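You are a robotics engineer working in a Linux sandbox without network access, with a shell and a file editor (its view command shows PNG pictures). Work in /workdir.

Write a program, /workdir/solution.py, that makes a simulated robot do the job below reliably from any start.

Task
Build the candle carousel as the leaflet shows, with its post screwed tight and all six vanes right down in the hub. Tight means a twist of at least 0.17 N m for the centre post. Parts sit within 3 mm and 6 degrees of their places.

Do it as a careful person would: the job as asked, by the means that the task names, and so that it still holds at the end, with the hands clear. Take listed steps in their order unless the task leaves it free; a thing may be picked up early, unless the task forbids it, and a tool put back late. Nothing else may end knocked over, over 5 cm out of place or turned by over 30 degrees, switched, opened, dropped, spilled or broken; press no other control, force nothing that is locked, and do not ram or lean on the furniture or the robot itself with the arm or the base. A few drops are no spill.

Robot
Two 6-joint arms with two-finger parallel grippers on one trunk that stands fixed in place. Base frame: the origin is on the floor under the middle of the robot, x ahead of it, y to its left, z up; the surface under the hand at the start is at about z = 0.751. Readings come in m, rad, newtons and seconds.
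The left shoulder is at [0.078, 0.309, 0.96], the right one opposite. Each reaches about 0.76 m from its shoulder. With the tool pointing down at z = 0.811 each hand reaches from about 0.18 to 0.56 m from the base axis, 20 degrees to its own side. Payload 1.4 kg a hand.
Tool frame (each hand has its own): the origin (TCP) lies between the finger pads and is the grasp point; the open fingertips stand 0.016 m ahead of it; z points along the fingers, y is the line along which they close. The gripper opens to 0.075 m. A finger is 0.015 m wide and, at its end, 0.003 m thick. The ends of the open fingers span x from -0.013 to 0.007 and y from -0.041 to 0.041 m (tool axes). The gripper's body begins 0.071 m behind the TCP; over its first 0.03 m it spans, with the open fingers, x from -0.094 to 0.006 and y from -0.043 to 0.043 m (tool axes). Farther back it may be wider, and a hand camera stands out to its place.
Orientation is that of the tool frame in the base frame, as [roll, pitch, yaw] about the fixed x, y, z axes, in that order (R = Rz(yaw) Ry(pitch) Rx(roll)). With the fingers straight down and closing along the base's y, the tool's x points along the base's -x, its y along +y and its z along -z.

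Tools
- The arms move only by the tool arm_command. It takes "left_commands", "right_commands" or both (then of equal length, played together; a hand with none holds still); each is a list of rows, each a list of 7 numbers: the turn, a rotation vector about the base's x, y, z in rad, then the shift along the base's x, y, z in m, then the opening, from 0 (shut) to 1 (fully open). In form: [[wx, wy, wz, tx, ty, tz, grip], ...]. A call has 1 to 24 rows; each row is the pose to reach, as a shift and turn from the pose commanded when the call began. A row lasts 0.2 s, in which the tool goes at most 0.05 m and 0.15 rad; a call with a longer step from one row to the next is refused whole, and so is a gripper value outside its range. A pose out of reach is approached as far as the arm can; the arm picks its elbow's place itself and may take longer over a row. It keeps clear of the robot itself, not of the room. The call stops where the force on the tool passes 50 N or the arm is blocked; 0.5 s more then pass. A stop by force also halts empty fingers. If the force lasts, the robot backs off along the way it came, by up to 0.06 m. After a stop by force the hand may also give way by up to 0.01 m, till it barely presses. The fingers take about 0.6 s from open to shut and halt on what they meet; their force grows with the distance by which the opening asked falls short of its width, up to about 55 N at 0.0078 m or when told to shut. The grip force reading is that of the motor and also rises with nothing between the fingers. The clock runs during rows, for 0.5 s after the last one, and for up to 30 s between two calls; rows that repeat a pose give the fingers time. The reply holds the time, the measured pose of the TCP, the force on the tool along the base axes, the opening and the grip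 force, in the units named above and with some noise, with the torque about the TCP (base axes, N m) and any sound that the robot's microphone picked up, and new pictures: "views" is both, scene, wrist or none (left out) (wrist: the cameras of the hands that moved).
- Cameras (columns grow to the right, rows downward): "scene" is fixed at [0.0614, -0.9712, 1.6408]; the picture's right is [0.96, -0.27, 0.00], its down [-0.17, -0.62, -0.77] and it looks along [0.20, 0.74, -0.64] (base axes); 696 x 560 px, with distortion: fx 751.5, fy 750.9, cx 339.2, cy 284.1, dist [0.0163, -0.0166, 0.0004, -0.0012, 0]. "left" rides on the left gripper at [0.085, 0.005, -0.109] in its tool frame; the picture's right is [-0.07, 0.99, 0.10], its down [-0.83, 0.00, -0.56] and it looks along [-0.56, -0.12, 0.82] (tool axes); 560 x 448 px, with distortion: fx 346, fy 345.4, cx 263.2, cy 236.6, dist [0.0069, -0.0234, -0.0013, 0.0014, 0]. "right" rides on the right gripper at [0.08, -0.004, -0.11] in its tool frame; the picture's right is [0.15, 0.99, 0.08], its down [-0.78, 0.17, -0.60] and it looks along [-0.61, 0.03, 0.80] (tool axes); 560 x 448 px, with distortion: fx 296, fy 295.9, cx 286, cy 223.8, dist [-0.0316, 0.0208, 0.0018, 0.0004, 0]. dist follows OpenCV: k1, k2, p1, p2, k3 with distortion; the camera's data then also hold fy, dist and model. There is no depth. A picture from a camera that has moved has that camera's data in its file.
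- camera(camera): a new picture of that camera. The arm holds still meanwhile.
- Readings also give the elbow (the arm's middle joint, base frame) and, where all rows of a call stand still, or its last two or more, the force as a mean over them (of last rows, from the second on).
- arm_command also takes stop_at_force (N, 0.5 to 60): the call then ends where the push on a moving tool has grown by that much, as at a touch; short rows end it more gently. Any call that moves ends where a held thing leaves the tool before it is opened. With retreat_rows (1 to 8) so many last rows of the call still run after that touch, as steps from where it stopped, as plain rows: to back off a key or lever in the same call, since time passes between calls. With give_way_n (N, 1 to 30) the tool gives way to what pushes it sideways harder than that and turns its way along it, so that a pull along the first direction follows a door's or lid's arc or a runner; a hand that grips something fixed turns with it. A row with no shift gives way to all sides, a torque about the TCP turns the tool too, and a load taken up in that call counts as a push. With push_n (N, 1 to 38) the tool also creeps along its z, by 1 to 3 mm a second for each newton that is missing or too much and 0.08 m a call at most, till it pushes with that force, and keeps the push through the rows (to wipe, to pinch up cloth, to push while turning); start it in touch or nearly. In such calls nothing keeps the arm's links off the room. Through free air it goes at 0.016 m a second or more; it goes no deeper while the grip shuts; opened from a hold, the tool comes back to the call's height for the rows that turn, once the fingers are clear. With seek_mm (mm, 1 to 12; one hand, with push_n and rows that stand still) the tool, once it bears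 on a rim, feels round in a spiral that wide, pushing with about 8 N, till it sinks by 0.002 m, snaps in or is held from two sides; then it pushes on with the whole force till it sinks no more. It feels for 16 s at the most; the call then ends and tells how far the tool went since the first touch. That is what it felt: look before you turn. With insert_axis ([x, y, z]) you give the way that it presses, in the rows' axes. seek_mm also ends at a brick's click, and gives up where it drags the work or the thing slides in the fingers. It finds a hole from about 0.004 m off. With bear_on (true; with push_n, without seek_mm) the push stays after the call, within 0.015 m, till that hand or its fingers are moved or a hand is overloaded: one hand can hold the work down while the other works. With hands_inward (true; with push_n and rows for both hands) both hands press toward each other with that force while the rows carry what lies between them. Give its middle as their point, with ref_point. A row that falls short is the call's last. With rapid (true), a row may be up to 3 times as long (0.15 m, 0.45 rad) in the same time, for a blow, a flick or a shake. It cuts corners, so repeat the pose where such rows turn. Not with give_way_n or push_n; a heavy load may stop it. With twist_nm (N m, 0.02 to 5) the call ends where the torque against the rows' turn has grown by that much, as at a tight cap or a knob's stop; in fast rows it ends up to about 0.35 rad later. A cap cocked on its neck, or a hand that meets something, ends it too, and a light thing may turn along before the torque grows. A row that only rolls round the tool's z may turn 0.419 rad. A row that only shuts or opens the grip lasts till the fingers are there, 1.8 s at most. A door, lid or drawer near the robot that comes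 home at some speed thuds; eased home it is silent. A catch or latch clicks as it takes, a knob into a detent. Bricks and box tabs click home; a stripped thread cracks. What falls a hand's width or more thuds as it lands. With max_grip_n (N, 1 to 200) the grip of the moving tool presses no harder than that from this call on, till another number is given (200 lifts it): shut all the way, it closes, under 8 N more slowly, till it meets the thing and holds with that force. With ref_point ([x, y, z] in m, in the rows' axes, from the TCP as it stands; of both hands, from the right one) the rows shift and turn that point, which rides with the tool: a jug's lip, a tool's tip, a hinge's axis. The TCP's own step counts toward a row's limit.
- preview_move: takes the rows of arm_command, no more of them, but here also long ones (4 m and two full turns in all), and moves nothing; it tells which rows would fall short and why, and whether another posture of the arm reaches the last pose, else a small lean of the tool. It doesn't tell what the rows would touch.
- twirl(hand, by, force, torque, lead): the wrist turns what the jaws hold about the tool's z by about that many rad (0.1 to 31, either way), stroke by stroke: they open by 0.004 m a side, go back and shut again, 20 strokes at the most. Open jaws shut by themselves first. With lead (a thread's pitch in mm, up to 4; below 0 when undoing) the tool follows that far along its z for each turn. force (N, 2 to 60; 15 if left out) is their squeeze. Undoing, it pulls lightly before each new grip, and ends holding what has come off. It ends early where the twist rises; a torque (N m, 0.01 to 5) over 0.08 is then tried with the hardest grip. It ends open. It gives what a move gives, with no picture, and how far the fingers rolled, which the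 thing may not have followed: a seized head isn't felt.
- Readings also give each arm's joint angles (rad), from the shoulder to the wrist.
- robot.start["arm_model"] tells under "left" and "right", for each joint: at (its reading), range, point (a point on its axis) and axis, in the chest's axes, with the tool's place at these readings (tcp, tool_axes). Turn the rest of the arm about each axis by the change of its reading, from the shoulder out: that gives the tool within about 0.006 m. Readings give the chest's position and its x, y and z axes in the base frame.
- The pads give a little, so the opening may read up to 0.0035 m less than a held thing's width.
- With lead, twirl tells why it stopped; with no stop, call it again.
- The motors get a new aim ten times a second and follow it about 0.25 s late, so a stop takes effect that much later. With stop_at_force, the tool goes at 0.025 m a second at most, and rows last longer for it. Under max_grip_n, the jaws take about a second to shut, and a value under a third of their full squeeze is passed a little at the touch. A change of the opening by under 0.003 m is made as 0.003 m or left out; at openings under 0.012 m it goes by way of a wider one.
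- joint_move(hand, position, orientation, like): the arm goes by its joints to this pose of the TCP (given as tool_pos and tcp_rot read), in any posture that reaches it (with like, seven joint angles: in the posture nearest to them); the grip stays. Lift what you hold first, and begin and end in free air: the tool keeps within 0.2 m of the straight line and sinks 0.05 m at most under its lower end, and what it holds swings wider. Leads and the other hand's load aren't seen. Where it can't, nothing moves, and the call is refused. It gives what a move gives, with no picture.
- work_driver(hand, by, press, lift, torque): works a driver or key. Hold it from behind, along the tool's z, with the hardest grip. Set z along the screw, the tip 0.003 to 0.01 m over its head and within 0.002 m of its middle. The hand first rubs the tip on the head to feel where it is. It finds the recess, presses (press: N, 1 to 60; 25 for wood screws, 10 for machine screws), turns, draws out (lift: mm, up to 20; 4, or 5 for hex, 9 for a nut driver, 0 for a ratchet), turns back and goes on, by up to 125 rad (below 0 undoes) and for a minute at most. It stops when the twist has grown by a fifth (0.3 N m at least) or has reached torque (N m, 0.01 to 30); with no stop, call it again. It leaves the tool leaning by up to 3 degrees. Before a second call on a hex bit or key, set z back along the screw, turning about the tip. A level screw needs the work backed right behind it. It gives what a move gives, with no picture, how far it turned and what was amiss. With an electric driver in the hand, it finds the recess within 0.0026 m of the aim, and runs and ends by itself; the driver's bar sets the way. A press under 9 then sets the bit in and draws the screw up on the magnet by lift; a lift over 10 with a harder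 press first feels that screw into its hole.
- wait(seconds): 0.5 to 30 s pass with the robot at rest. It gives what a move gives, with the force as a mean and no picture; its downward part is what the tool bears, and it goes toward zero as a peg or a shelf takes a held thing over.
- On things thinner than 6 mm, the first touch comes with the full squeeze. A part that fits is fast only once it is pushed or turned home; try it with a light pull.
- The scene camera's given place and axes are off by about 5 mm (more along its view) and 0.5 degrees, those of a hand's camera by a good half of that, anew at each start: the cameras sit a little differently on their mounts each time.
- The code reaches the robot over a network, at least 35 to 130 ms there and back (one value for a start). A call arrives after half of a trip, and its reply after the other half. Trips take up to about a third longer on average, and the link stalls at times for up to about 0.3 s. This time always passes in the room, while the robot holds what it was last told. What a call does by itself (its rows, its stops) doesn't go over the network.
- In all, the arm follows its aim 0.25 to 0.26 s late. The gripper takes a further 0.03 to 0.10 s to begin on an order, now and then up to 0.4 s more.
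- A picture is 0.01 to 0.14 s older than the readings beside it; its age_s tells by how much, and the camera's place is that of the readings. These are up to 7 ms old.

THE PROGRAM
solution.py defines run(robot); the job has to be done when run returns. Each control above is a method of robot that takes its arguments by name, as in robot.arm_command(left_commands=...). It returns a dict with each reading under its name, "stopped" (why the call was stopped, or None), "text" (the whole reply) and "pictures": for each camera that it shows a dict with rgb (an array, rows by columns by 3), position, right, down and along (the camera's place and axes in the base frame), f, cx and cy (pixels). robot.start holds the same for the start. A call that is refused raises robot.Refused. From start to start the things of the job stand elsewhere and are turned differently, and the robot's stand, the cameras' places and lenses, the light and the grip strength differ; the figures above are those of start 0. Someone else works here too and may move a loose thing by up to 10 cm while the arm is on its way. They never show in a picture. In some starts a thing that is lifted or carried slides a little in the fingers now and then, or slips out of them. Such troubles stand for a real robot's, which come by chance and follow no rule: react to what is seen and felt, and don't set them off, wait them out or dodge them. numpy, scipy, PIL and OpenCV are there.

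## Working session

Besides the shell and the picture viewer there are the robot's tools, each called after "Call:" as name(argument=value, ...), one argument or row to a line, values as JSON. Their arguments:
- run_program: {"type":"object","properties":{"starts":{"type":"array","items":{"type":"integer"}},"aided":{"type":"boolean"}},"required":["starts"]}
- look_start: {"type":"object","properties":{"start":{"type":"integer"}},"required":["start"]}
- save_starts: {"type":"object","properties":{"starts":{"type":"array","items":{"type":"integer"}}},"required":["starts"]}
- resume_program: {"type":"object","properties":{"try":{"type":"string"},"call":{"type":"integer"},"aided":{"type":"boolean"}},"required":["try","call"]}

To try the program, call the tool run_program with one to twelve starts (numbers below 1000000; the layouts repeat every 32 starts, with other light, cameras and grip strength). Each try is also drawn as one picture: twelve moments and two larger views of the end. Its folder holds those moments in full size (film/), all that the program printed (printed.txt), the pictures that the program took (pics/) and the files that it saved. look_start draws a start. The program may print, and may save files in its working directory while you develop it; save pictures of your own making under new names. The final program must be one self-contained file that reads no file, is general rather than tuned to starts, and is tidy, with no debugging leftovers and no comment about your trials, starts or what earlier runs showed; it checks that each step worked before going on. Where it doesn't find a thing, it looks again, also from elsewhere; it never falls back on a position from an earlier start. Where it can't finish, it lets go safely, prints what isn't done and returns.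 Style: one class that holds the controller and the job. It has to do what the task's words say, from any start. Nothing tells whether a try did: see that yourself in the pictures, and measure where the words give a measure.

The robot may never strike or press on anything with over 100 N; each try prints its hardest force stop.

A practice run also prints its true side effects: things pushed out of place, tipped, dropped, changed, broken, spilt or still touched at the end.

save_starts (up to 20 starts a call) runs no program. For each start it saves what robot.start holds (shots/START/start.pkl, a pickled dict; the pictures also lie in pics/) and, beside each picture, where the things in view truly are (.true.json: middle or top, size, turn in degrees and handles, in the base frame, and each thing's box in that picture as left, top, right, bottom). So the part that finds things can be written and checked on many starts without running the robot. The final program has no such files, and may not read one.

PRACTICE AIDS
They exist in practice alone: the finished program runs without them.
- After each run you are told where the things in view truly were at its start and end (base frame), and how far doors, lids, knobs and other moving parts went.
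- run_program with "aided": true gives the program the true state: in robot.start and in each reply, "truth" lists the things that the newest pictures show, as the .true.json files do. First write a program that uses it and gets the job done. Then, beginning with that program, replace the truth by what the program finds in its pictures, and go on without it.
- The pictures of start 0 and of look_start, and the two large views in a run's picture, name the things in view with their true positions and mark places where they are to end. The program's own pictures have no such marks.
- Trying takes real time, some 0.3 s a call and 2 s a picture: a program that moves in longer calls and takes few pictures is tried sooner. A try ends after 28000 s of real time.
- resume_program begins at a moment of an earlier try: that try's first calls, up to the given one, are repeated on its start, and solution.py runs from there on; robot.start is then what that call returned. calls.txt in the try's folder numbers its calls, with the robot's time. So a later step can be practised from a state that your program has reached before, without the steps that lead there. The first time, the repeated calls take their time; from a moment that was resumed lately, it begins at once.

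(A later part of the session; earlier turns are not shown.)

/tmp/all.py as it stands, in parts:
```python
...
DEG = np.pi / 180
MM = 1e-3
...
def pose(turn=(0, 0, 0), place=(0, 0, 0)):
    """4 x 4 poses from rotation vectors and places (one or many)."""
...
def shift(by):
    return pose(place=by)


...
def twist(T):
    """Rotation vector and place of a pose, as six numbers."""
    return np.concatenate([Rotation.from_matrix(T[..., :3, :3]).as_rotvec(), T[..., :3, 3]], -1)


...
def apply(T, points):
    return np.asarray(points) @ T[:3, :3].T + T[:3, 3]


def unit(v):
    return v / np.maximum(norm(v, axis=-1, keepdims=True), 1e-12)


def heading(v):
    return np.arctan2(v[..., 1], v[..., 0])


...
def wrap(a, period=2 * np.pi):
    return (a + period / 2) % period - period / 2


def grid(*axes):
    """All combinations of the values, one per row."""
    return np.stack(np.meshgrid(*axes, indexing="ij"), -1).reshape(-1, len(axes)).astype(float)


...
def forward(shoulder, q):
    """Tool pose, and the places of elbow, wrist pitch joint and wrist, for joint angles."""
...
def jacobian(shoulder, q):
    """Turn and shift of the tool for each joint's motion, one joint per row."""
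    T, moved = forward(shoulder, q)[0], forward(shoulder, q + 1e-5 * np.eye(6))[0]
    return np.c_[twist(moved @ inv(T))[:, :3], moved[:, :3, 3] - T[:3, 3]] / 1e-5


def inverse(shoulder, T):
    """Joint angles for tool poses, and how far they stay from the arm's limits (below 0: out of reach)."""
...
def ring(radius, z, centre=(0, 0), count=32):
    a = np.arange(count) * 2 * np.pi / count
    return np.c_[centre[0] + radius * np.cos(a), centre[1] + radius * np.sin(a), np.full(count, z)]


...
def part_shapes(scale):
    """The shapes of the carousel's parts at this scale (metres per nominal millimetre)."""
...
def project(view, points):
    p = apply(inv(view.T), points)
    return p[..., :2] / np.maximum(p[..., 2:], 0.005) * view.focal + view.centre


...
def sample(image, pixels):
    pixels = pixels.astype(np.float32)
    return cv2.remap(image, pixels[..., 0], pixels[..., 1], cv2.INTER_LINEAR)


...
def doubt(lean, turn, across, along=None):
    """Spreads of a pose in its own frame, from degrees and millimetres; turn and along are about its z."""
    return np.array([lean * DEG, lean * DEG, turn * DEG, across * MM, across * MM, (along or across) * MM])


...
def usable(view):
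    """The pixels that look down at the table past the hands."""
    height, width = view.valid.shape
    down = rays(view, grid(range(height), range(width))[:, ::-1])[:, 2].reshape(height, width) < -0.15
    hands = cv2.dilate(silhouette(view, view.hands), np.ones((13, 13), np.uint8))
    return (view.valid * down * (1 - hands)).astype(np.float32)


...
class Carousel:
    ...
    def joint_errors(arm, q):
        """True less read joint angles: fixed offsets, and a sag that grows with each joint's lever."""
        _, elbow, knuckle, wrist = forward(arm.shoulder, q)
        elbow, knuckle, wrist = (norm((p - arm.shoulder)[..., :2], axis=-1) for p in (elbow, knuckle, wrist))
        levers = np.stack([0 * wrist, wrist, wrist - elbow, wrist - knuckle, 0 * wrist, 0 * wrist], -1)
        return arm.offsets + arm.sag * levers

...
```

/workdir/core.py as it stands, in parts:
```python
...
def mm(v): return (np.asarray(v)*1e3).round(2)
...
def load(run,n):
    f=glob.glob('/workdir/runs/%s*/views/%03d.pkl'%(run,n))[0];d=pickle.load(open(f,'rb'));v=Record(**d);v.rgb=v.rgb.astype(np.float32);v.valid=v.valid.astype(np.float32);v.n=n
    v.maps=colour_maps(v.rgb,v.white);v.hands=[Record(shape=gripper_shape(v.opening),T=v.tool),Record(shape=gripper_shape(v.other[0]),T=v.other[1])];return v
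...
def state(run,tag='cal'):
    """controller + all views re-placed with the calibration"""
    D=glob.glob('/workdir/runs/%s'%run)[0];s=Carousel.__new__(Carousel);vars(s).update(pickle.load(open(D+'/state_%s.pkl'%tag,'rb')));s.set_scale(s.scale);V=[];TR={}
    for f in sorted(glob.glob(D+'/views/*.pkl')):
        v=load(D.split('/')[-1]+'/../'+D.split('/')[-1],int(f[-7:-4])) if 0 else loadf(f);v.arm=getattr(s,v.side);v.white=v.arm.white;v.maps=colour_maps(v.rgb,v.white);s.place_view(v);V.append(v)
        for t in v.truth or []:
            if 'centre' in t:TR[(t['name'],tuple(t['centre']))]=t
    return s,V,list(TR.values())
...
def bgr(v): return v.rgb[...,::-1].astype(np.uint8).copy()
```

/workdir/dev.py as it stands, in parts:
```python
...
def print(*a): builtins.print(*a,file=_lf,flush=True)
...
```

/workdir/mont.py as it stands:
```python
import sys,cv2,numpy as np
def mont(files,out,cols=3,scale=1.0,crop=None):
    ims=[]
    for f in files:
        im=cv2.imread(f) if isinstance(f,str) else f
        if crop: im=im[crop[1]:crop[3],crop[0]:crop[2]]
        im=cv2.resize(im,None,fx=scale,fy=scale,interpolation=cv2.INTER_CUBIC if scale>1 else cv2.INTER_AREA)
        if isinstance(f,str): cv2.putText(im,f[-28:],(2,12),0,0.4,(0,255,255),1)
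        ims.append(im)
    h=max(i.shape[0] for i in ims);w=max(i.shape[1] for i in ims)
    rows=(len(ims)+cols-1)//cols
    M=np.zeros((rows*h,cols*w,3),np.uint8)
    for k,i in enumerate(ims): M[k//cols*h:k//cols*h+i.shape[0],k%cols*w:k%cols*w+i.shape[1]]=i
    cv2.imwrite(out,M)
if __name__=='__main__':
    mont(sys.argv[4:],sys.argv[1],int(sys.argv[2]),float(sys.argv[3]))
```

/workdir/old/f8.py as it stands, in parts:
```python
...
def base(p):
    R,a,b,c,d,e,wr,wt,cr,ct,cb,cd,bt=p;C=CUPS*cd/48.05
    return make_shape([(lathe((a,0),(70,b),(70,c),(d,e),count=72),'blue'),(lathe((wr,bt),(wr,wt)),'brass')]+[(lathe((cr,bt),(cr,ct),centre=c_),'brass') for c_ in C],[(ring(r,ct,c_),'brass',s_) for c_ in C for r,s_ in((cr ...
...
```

View /workdir/v/a.png

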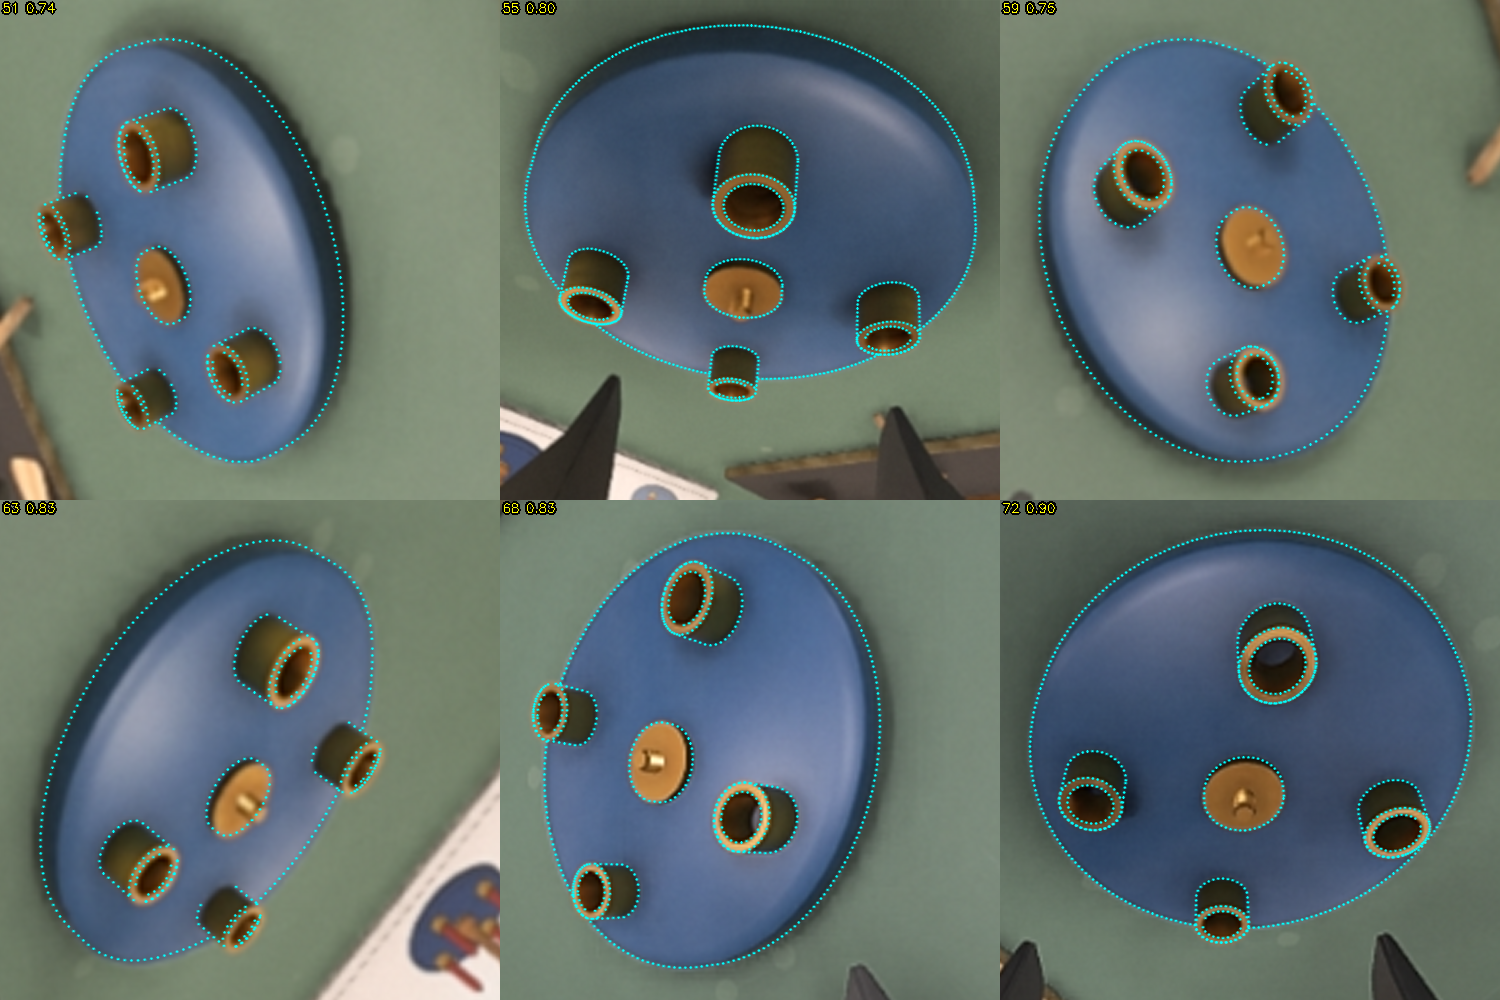

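```bash
cd /workdir && cat > t3.py <<'E'
from core import *
import sys
def cal(s,sights,extra):
    mounts=[a.mount for a in s.arms];start=s.base.T
    sp=np.r_[np.array([1,1,1.5,2.5,2,3])*DEG,0.015,[.25*DEG]*3,[.7*MM]*2,extra.get('mz',.7*MM),extra.get('f',1e-6),[extra.get('gain',1e-6)]*6,[extra.get('sag',1e-6)]*5]
    Q=[inverse(x.view.arm.shoulder,x.view.told)[0] for x in sights]
    def misses(x):
        P={a.side:v for a,v in zip(s.arms,x[5:].reshape(2,-1)*sp)};B=pose((heading(start[:3,0])+x[0])*Z,start[:3,3]+x[1:4]);res=[x[5:]]
        for t,q in zip(sights,Q):
            a=t.view.arm;v=P[a.side];a.offsets,a.sag=v[:6],0.015+v[6]
            if not hasattr(t,'g'):
                J=jacobian(a.shoulder,q);T=forward(a.shoulder,q)[0];r=T[:3,:3]@[-.03,0,-.1];t.g=-(J[:,5]+np.cross(J[:,:3],r)[:,2])*[0,1,1,3,10,10]
            C=forward(a.shoulder,q+s.joint_errors(a,q)+v[14:20]*(q-[0,.3,1.5,1,0,0])+np.r_[0,v[20:25]]*t.g)[0]@pose(v[7:10],[v[10],v[11],0])@a.mount@shift(v[12]*Z)
            p=t.seen[:3,3];m=twist(inv(C@shift(x[4]*p+v[13]*p[2]*Z)@t.seen)@B);m[2]=wrap(m[2],np.pi/2)
            m=np.linalg.solve(np.linalg.cholesky(2*t.spread+np.diag(doubt(.2,.2,.7)**2)),m);res.append(m/(1+m@m/20)**.35)
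        return np.concatenate(res)
    r=least_squares(misses,np.zeros(5+2*len(sp)),x_scale='jac',max_nfev=5);x=r.x;v=x[5:].reshape(2,-1)*sp;sd=np.sqrt(inv(r.jac.T@r.jac)[4,4])
    return x,v,2*r.cost,sd
for st in map(int,sys.argv[1:]):
    s,V,TR=state('022_start%d'%st,'raw1');s2=state('022_start%d'%st,'raw2')[0];V={v.n:v for v in V};S=[]
    b=[t for t in TR if t['name']=='carousel base'][0];k=[t for t in TR if t['name']=='vane board'][0]['size'][0]/.24
    for tag,sc in((1,s.scale),(2,s2.scale)):
        for n,seen,sp,m in pickle.load(open('runs/022_start%d/sights%d.pkl'%(st,tag),'rb')):
            seen[:3,3]*=s.scale/sc;S.append(Record(view=V[n],seen=seen,spread=sp))
    print(st,'true',round(k,3),round(b['size'][0]/.14,3),[mm(twist(inv(a.told_mount)@a.mount)[3:]) for a in s.arms])
    for ex in({},{'mz':.005},{'f':.02},{'gain':.02},{'sag':.02}):
        x,v,c,sd=cal(s,S,ex);print('  ',ex,'scale %.3f+-%.3f'%(s.scale*1e3*(1+x[4]),sd),'chi %.0f'%c,mm(s.base.T[:3,3]+x[1:4]-(b['centre'][:2]+b['foot_top_z'][:1])).round(1),{'mz':mm(v[:,12]),'f':v[:,13],'gain':v[:,14:20].ravel(),'sag':v[:,20:].ravel()}.get(next(iter(ex),0),''))
E
export OMP_NUM_THREADS=1; (python3 t3.py 13 18 > /tmp/a.txt &  python3 t3.py 24 31 > /tmp/b.txt; wait); cat /tmp/a.txt /tmp/b.txt
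```

```text
13 true 1.025 1.029 [array([-0.08, -1.46,  3.  ]), array([ 0.8 , -0.63, -2.18])]
   {} scale 1.045+-0.004 chi 736 [ 1.   0.3 -7.8] 
   {'mz': 0.005} scale 1.047+-0.005 chi 720 [ 0.9  0.3 -7.7] [-1.88 -3.17]
   {'f': 0.02} scale 1.048+-0.006 chi 711 [ 0.8  0.3 -7.7] [-0.007 -0.01 ]
   {'gain': 0.02} scale 1.045+-0.005 chi 712 [ 0.9  0.3 -8.3] [ 0.    -0.002  0.001 -0.    -0.007  0.001 -0.002 -0.001  0.001 -0.001 -0.008 -0.001]
   {'sag': 0.02} scale 1.045+-0.004 chi 718 [ 0.8  0.3 -8.3] [0.002 0.004 0.007 0.009 0.004 0.002 0.004 0.008 0.01  0.001]
18 true 1.067 1.071 [array([-0.27,  4.39,  3.49]), array([ 0.84, -0.98,  5.63])]
   {} scale 1.062+-0.003 chi 626 [-0.3 -0.4 -6.3] 
   {'mz': 0.005} scale 1.062+-0.004 chi 623 [-0.3 -0.4 -6.3] [0.24 1.08]
   {'f': 0.02} scale 1.062+-0.006 chi 622 [-0.3 -0.4 -6.3] [0.001 0.003]
   {'gain': 0.02} scale 1.063+-0.004 chi 590 [-0.5 -0.5 -6.6] [ 0.002  0.002 -0.001  0.001 -0.004  0.001  0.003  0.005 -0.001  0.001 -0.003  0.003]
   {'sag': 0.02} scale 1.062+-0.003 chi 598 [-0.2 -0.5 -6.4] [-0.001 -0.005 -0.008  0.007  0.004  0.002 -0.006 -0.013  0.005  0.   ]
24 true 1.079 1.086 [array([-0.14,  1.53,  2.99]), array([0.61, 2.36, 4.86])]
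   {} scale 1.062+-0.003 chi 564 [-1.1 -0.4  3.2] 
   {'mz': 0.005} scale 1.062+-0.004 chi 563 [-1.1 -0.3  3.1] [0.05 0.77]
   {'f': 0.02} scale 1.062+-0.006 chi 561 [-1.1 -0.3  3.1] [0.001 0.002]
   {'gain': 0.02} scale 1.062+-0.004 chi 558 [-1.1 -0.4  3.3] [ 0.    -0.002  0.     0.001  0.    -0.002 -0.    -0.001 -0.001  0.001  0.002  0.002]
   {'sag': 0.02} scale 1.063+-0.003 chi 550 [-1.  -0.2  3.5] [-0.007 -0.002  0.001  0.     0.004 -0.003 -0.006 -0.01  -0.004 -0.005]
31 true 1.079 1.079 [array([1.77, 1.61, 2.38]), array([-0.5 , -2.77, -1.87])]
   {} scale 1.061+-0.003 chi 693 [-0.4  0.5  5.5] 
   {'mz': 0.005} scale 1.060+-0.004 chi 693 [-0.4  0.5  5.5] [-0.15  0.54]
   {'f': 0.02} scale 1.060+-0.006 chi 692 [-0.4  0.5  5.5] [-0.001  0.002]
   {'gain': 0.02} scale 1.060+-0.004 chi 596 [-0.4  0.4  5.7] [ 0.008  0.005 -0.006 -0.001 -0.     0.001 -0.003 -0.004  0.001  0.     0.005 -0.001]
   {'sag': 0.02} scale 1.061+-0.003 chi 644 [-0.3  0.6  5.9] [-0.007 -0.026 -0.024  0.003  0.004 -0.005  0.001  0.007 -0.009  0.001]
```

```bash
cd /workdir && sed -i "s/x_scale='jac',max_nfev=5/method='lm',ftol=1e-4/" t3.py; export OMP_NUM_THREADS=1; (python3 t3.py 13 18 > /tmp/a.txt &  python3 t3.py 24 31 > /tmp/b.txt; wait); cat /tmp/a.txt /tmp/b.txt
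```

```text
13 true 1.025 1.029 [array([-0.08, -1.46,  3.  ]), array([ 0.8 , -0.63, -2.18])]
   {} scale 1.007+-0.002 chi 204 [-1.4 -0.2  0.5] 
   {'mz': 0.005} scale 1.007+-0.003 chi 202 [-1.2 -1.   0.2] [ 1.36 -1.39]
   {'f': 0.02} scale 1.010+-0.004 chi 202 [-1.  -1.   0.2] [ 0.001 -0.007]
   {'gain': 0.02} scale 1.006+-0.003 chi 189 [-0.2  0.4  0.4] [-0.006 -0.008  0.002  0.002 -0.002  0.002 -0.003 -0.004 -0.002 -0.004  0.001 -0.001]
   {'sag': 0.02} scale 1.009+-0.002 chi 196 [-0.7  0.3  0. ] [-0.013  0.012 -0.002  0.001  0.007  0.006  0.01   0.02  -0.     0.004]
18 true 1.067 1.071 [array([-0.27,  4.39,  3.49]), array([ 0.84, -0.98,  5.63])]
   {} scale 1.064+-0.002 chi 182 [ 4.4 -0.4 -1.2] 
   {'mz': 0.005} scale 1.064+-0.003 chi 182 [ 4.2 -0.1 -1.2] [-0.38  0.4 ]
   {'f': 0.02} scale 1.070+-0.004 chi 179 [ 4.5  0.2 -1.4] [-0.008 -0.006]
   {'gain': 0.02} scale 1.066+-0.003 chi 147 [ 7.  -1.6  1.1] [-0.003  0.    -0.    -0.005  0.006  0.001 -0.001  0.004  0.003 -0.001  0.002 -0.   ]
   {'sag': 0.02} scale 1.066+-0.002 chi 153 [ 6.4 -0.7  0.2] [ 0.008 -0.013  0.014 -0.01   0.005  0.001 -0.012  0.009 -0.006  0.003]
24 true 1.079 1.086 [array([-0.14,  1.53,  2.99]), array([0.61, 2.36, 4.86])]
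   {} scale 1.073+-0.002 chi 186 [-0.5  0.8 -1.2] 
   {'mz': 0.005} scale 1.072+-0.003 chi 182 [-0.8  2.  -1.2] [-1.71  1.69]
   {'f': 0.02} scale 1.071+-0.004 chi 184 [-0.9  1.6 -1.1] [-0.002  0.005]
   {'gain': 0.02} scale 1.075+-0.003 chi 167 [ 2.4  1.2 -1.3] [-0.005 -0.007  0.004 -0.002 -0.002 -0.    -0.002  0.     0.002 -0.     0.004  0.   ]
   {'sag': 0.02} scale 1.075+-0.002 chi 170 [ 0.8  2.1 -1.7] [-0.011 -0.01   0.03   0.003 -0.002 -0.003 -0.008  0.008 -0.006 -0.001]
31 true 1.079 1.079 [array([1.77, 1.61, 2.38]), array([-0.5 , -2.77, -1.87])]
   {} scale 1.072+-0.002 chi 159 [  5.1 -11.1  -0.6] 
   {'mz': 0.005} scale 1.070+-0.003 chi 158 [  5.  -11.   -0.6] [0.68 1.2 ]
   {'f': 0.02} scale 1.073+-0.004 chi 159 [  5.1 -11.3  -0.6] [-0.    -0.002]
   {'gain': 0.02} scale 1.073+-0.003 chi 140 [  6.8 -10.4  -0.4] [-0.001 -0.004 -0.004 -0.007  0.001  0.003 -0.004 -0.002  0.003  0.     0.    -0.001]
   {'sag': 0.02} scale 1.074+-0.002 chi 144 [  5.9 -10.7  -0.9] [ 0.01   0.009  0.022 -0.    -0.011 -0.009 -0.002  0.011 -0.002  0.011]
```

```bash
cd /workdir && cat > t2.py <<'E'
from core import *
ims=[]
for st in (4,7,8,13,18,23,24,31):
    s,V,TR=state('022_start%d'%st,'raw2' if st!=23 else 'raw1');b=[t for t in TR if t['name']=='vane board'][0];c=np.array(b['centre'])
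    W=[v for v in V[11:17]];sc=[]
    for v in W:
        P=np.array([t['centre'] for t in TR if t['name']=='wooden vane']);sc.append(sample(usable(v),project(v,P)[None]).sum()-norm(v.T[:3,3]-c))
    v=W[np.argmax(sc)];u=project(v,c);k=1.45
    ims.append(cv2.warpAffine(bgr(v),np.array([[k,0,250-u[0]*k],[0,k,200-u[1]*k]]),(500,420),flags=cv2.INTER_CUBIC))
mont(ims,'v/a.png',4,0.9)
E
python3 t2.py
```

```text
(no output)
```

View /workdir/v/a.png

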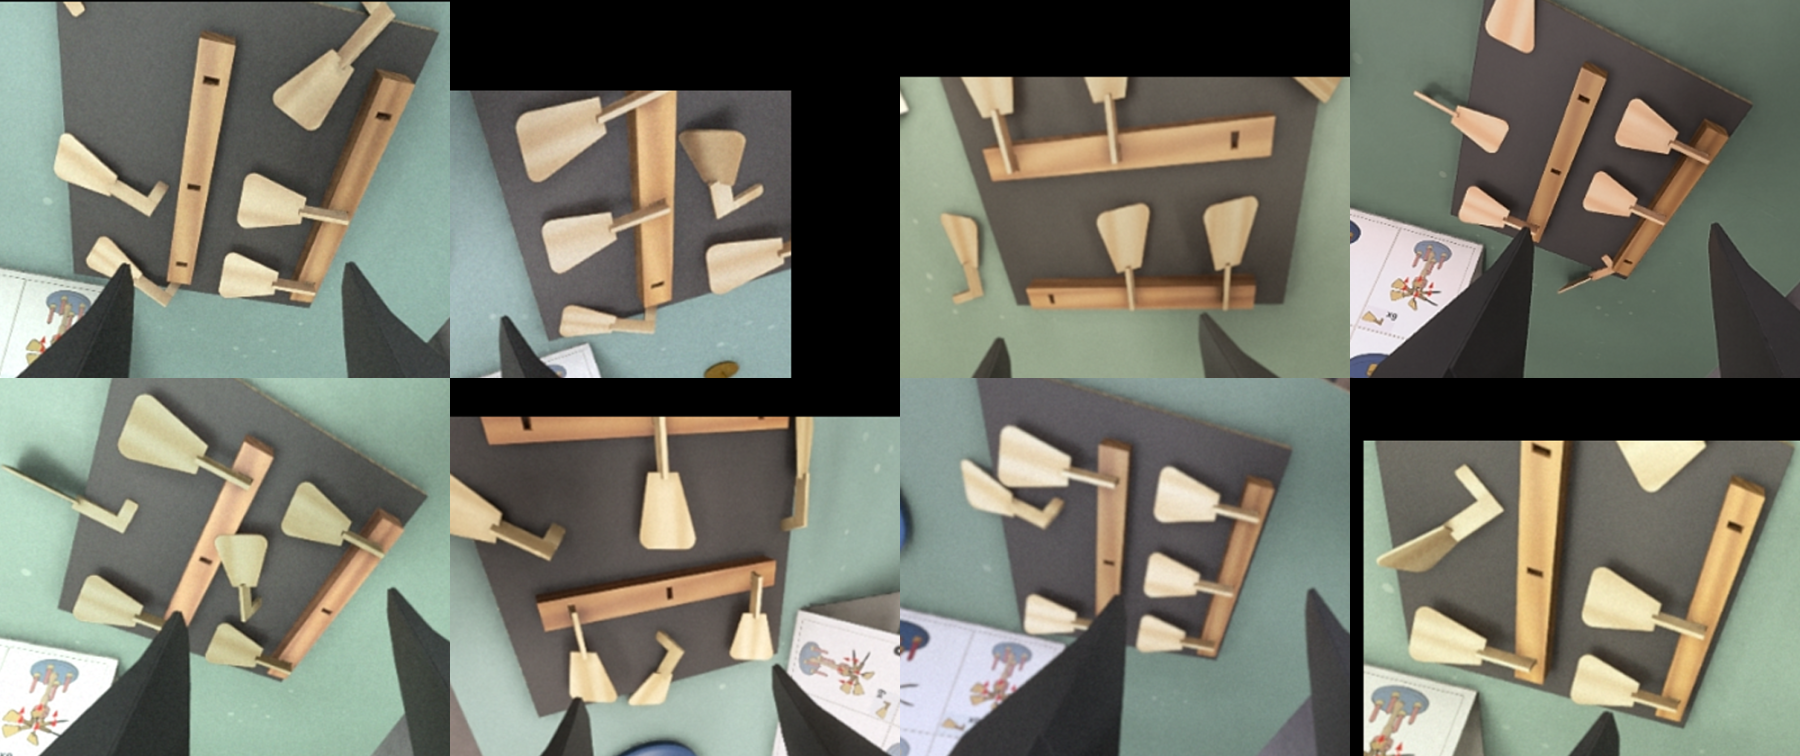

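```bash
cd /workdir && cat >> core.py <<'E'
RUNS=[('022_start%d'%s,'raw2') for s in(4,7,8,13,18,24,31)]+[('021_start3','cal'),('021_start30','cal')]
def named(TR,n): return [t for t in TR if t['name'].endswith(n)]
E
cat > t2.py <<'E'
from core import *
rows={}
for run,tag in RUNS:
    s,V,TR=state(run,tag);V=V[:22];b=named(TR,'base')[0];z=b['foot_top_z'][0];off=s.base.T[:3,3]-[*b['centre'][:2],z];k=s.scale
    C=lambda n:np.array([t['centre'] for t in named(TR,n)])
    F=lambda n:pose(named(TR,n)[0]['yaw']*DEG*Z,[*named(TR,n)[0]['centre'][:2],z])
    R=[pose(t['yaw']*DEG*Z,t['centre']) for t in named(TR,'wooden vane') if t['tilt']<4]
    P={'table':ring(.105,z,b['centre']),'base':ring(.028,z+.018,b['centre']),'candle':C('candle'),'hub':ring(.022,z+.036,C('hub')[0]),'post':C('centre post')+[[0,0,.03],[0,0,.04],[0,0,.02]],
       'pboard':apply(F('post board'),grid([-.08,0,.08],[-.02,.11],[.011])),'vboard':apply(F('vane board'),grid([-.05,.1],[-.04,.04,.125],[.005])),
       'vane':np.array([apply(T,[.028,0,.006]) for T in R]),'rack':np.array([apply(T,[-.042,.0,0]) for T in R]).mean(0)[None]*0+np.array([apply(T,[-.042,.012,-.001]) for T in R])}
    if named(TR,'leaflet'):P['leaf']=apply(F('leaflet'),grid(np.arange(-.18,.19,.03),[0],[.13]))
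    for side in('left','right'):
        for n,p in P.items():
            c=[]
            for v in V:
                if v.side!=side:continue
                if not hasattr(v,'us'):v.us=usable(v)
                u=project(v,p+off)[None];ok=sample(v.us,u)[0]>.9;c+=list(np.log(sample(v.rgb,u)[0][ok]/v.white+6))
            if len(c)>3:c=np.array(c);rows.setdefault(n,[]).append(np.median(np.c_[c[:,0]-c[:,1],c[:,1]-c[:,2],c.max(1)],0))
            else:rows.setdefault(n,[]).append([np.nan]*3)
for n,r in rows.items():
    r=np.array(r)
    for i,l in enumerate('wyl'):print('%-7s'%n,l,' '.join('%4.0f'%(x*100) for x in r[:,i]))
E
python3 t2.py
```

```text
table   w  -14  -16  -14  -16  -14  -12  -19  -19  -11  -13  -15  -18  -13  -17  -16  -15  -15  -15
table   y    1    2    1    1    2    3   10    9    5    3    7    7    4    4   12   12    2    1
table   l  515  529  516  516  520  519  489  500  528  521  510  495  522  491  499  487  516  511
base    w  -22  -27  -20  -26  -25  -26  -29  -30  -23  -26  -26  -30  -25  -25  -22  -22  -29  -31
base    y  -32  -34  -39  -43  -33  -30  -31  -33  -39  -45  -36  -37  -32  -35  -30  -34  -43  -46
base    l  502  517  518  514  501  498  497  509  527  522  523  505  516  488  511  494  531  527
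candle  w   79   97   91  nan   78   72  110  102   85   83  114  113   64   93   72   71   93   92
candle  y    3  -11   22  nan   27   18   21   31   -6    4  -18  -17   16   28   19   25    8    9
candle  l  502  539  502  nan  491  487  488  489  511  492  511  490  505  467  500  482  501  496
hub     w   76   69   65   58   66   50   36   65   91   76   66   80   77   68   81   78   68   58
hub     y   26   10   22   16    7    3    3  -10  -14  -11    4    4   -7    6   -6   -5   27   25
hub     l  521  539  526  528  520  517  520  524  536  527  539  508  531  497  517  503  545  530
post    w   42   39   31   31  nan   28   41   39   43   41   33   29   30   27  nan   33  nan   38
post    y   33   20   41   42  nan   26   32   24   35   36   51   42   22   27  nan   28  nan   44
post    l  505  523  502  473  nan  519  517  503  521  500  527  491  492  466  nan  479  nan  495
pboard  w    8    7    5    6    1    3    9    8    9   10    4    6    6    7    5    7    6    8
pboard  y   16   15   15   17    8    8   24   22   13   14   13   19   20   29   15   20   18   19
pboard  l  542  551  544  544  544  538  528  531  558  544  541  521  548  514  535  522  544  531
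vboard  w   10    7    7    5    3    3    3    3    6    5    4    4    6    3    5    4    7    5
vboard  y   13    7   13    9    1    1    1    2   -0   -1    2    3   12    4    7    3   13    3
vboard  l  540  475  535  459  460  453  434  440  466  455  460  426  514  403  437  416  541  444
vane    w   12   14    9   11    6    6   14   13    9    8    6    6    5    5    7    8    8   10
vane    y   15   14   16   21   11   11   19   21   20   22   16   21   14   21   15   19   17   22
vane    l  543  552  534  537  530  533  541  546  533  523  551  534  541  514  542  528  541  531
rack    w   21   16   19   23   19   15   30   18   25   28   19   17   20   14   22   27   27   25
rack    y   20   19   27   35   20   16   41   24   19   23   25   31   30   35   28   37   33   34
rack    l  509  533  529  525  509  521  492  508  530  524  530  509  501  471  515  502  500  511
leaf    w   -1   -2   -2   -1   -6   -5   -4   -8    5    1   -2   -5   -1   -3   -3   -2    2   -3
leaf    y   -5   -4   -4   -7  -10   -6   -5   -7   -6   -7   -5   -8   -4   -4   -5   -6  -11   -6
leaf    l  546  554  546  552  556  555  533  553  553  552  548  532  542  522  540  521  559  552
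```

```bash
cd /workdir && cat > t2.py <<'E'
from core import *
ims=[]
for run,tag in RUNS[3],RUNS[5]:
    s,V,TR=state(run,tag);V=V[:22];b=named(TR,'base')[0];z=b['foot_top_z'][0];off=s.base.T[:3,3]-[*b['centre'][:2],z];k=named(TR,'vane board')[0]['size'][0]/240
    F=lambda n:pose(named(TR,n)[0]['yaw']*DEG*Z,off+[*named(TR,n)[0]['centre'][:2],z])
    print(named(TR,'leaflet')[0]['size'],[(apply(inv(F('post board')),t['centre']+off)/k).round() for t in named(TR,'candle')])
    for T,sc in((F('vane board')@shift(30*k*Z),k),(F('post board')@shift(27*k*Z),k),(F('leaflet')@shift([0,-.0965,0])@pose(np.arctan2(.265,.19)*X)@shift(.16*Y),.0015)):
        g=grid(np.arange(-160,160,.8),np.arange(-160,160,.8),[0])[:,[1,0,2]]*sc;P=apply(T,g).reshape(400,400,3);A=0;W=1e-9
        for v in V:
            u=project(v,P);w=sample(usable(v),u)/norm(P-v.T[:3,3],axis=2)**8;A=A+sample(v.rgb/v.white,u)*w[...,None];W=W+w[...,None]
        im=(A/W).clip(0,255).astype(np.uint8)[...,::-1].copy()
        for x in range(-150,151,10):
            for y in range(-150,151,10):cv2.circle(im,(int(200+x/.8),int(200+y/.8)),int(x%50==0 and y%50==0)*2,(0,0,255),-1)
        ims.append(im)
mont(ims,'v/a.png',3,1.2)
E
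python3 t2.py
```

```text
[0.42, 0.193, 0.265] [array([-23., -78.,  51.]), array([ 23., -78.,  51.]), array([ 69., -78.,  51.]), array([-69., -79.,  51.])]
[0.42, 0.193, 0.265] [array([-68., -79.,  51.]), array([-23., -79.,  51.]), array([ 24., -78.,  51.]), array([ 70., -78.,  51.])]
```

View /workdir/v/a.png

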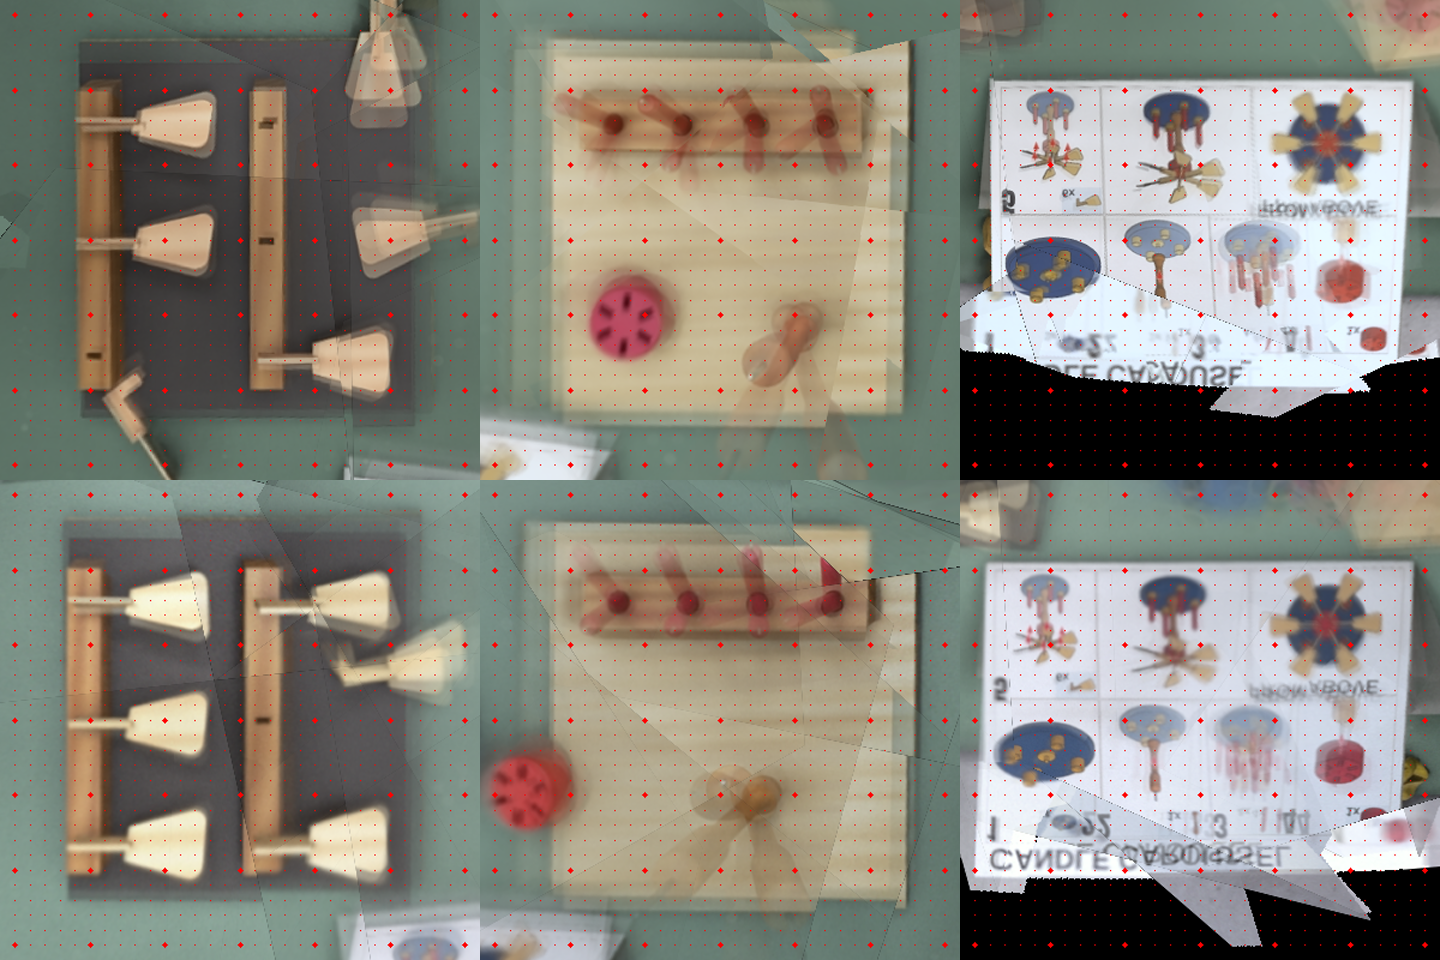

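```bash
cd /workdir && python3 - <<'E'
from core import *
S=part_shapes(MM)['vane'];H=[ConvexHull(p.corners) for p in S.pieces]
P=np.random.default_rng(0).uniform([-.005,-.02,-.023],[.082,.02,.012],(600000,3));P=P[np.min([(P@p.planes[:,:3].T+p.planes[:,3]).max(1) for p in S.pieces],0)<0];c=P.mean(0);print(mm(c),len(P)/6e5*87*40*35)
C=np.vstack([p.corners for p in S.pieces])-c
U=unit(np.random.default_rng(1).normal(size=(400,3)))
for k in range(1500):
    W=unit(U+np.random.normal(size=U.shape)*.02*(1-k/1520));b=-(W@C.T).min(1)<-(U@C.T).min(1);U[b]=W[b]
import collections
print(collections.Counter((round(np.arctan2(u[1],u[2])/DEG/3)*3,round(-np.arcsin(u[0])/DEG/3)*3,round(-(C@u).min()*1e3)) for u in U).most_common(12))
E
```

```text
[39.31 -0.07 -1.56] 5637.715999999999
[((138, 0, 7), 176), ((-30, 15, 10), 86), ((-90, -12, 11), 64), ((123, -3, 9), 5), ((117, -6, 9), 4), ((126, -3, 8), 4), ((114, -6, 10), 3), ((105, -9, 10), 3), ((-33, 12, 10), 3), ((108, -9, 10), 3), ((96, -12, 11), 2), ((9, 6, 17), 2)]
```

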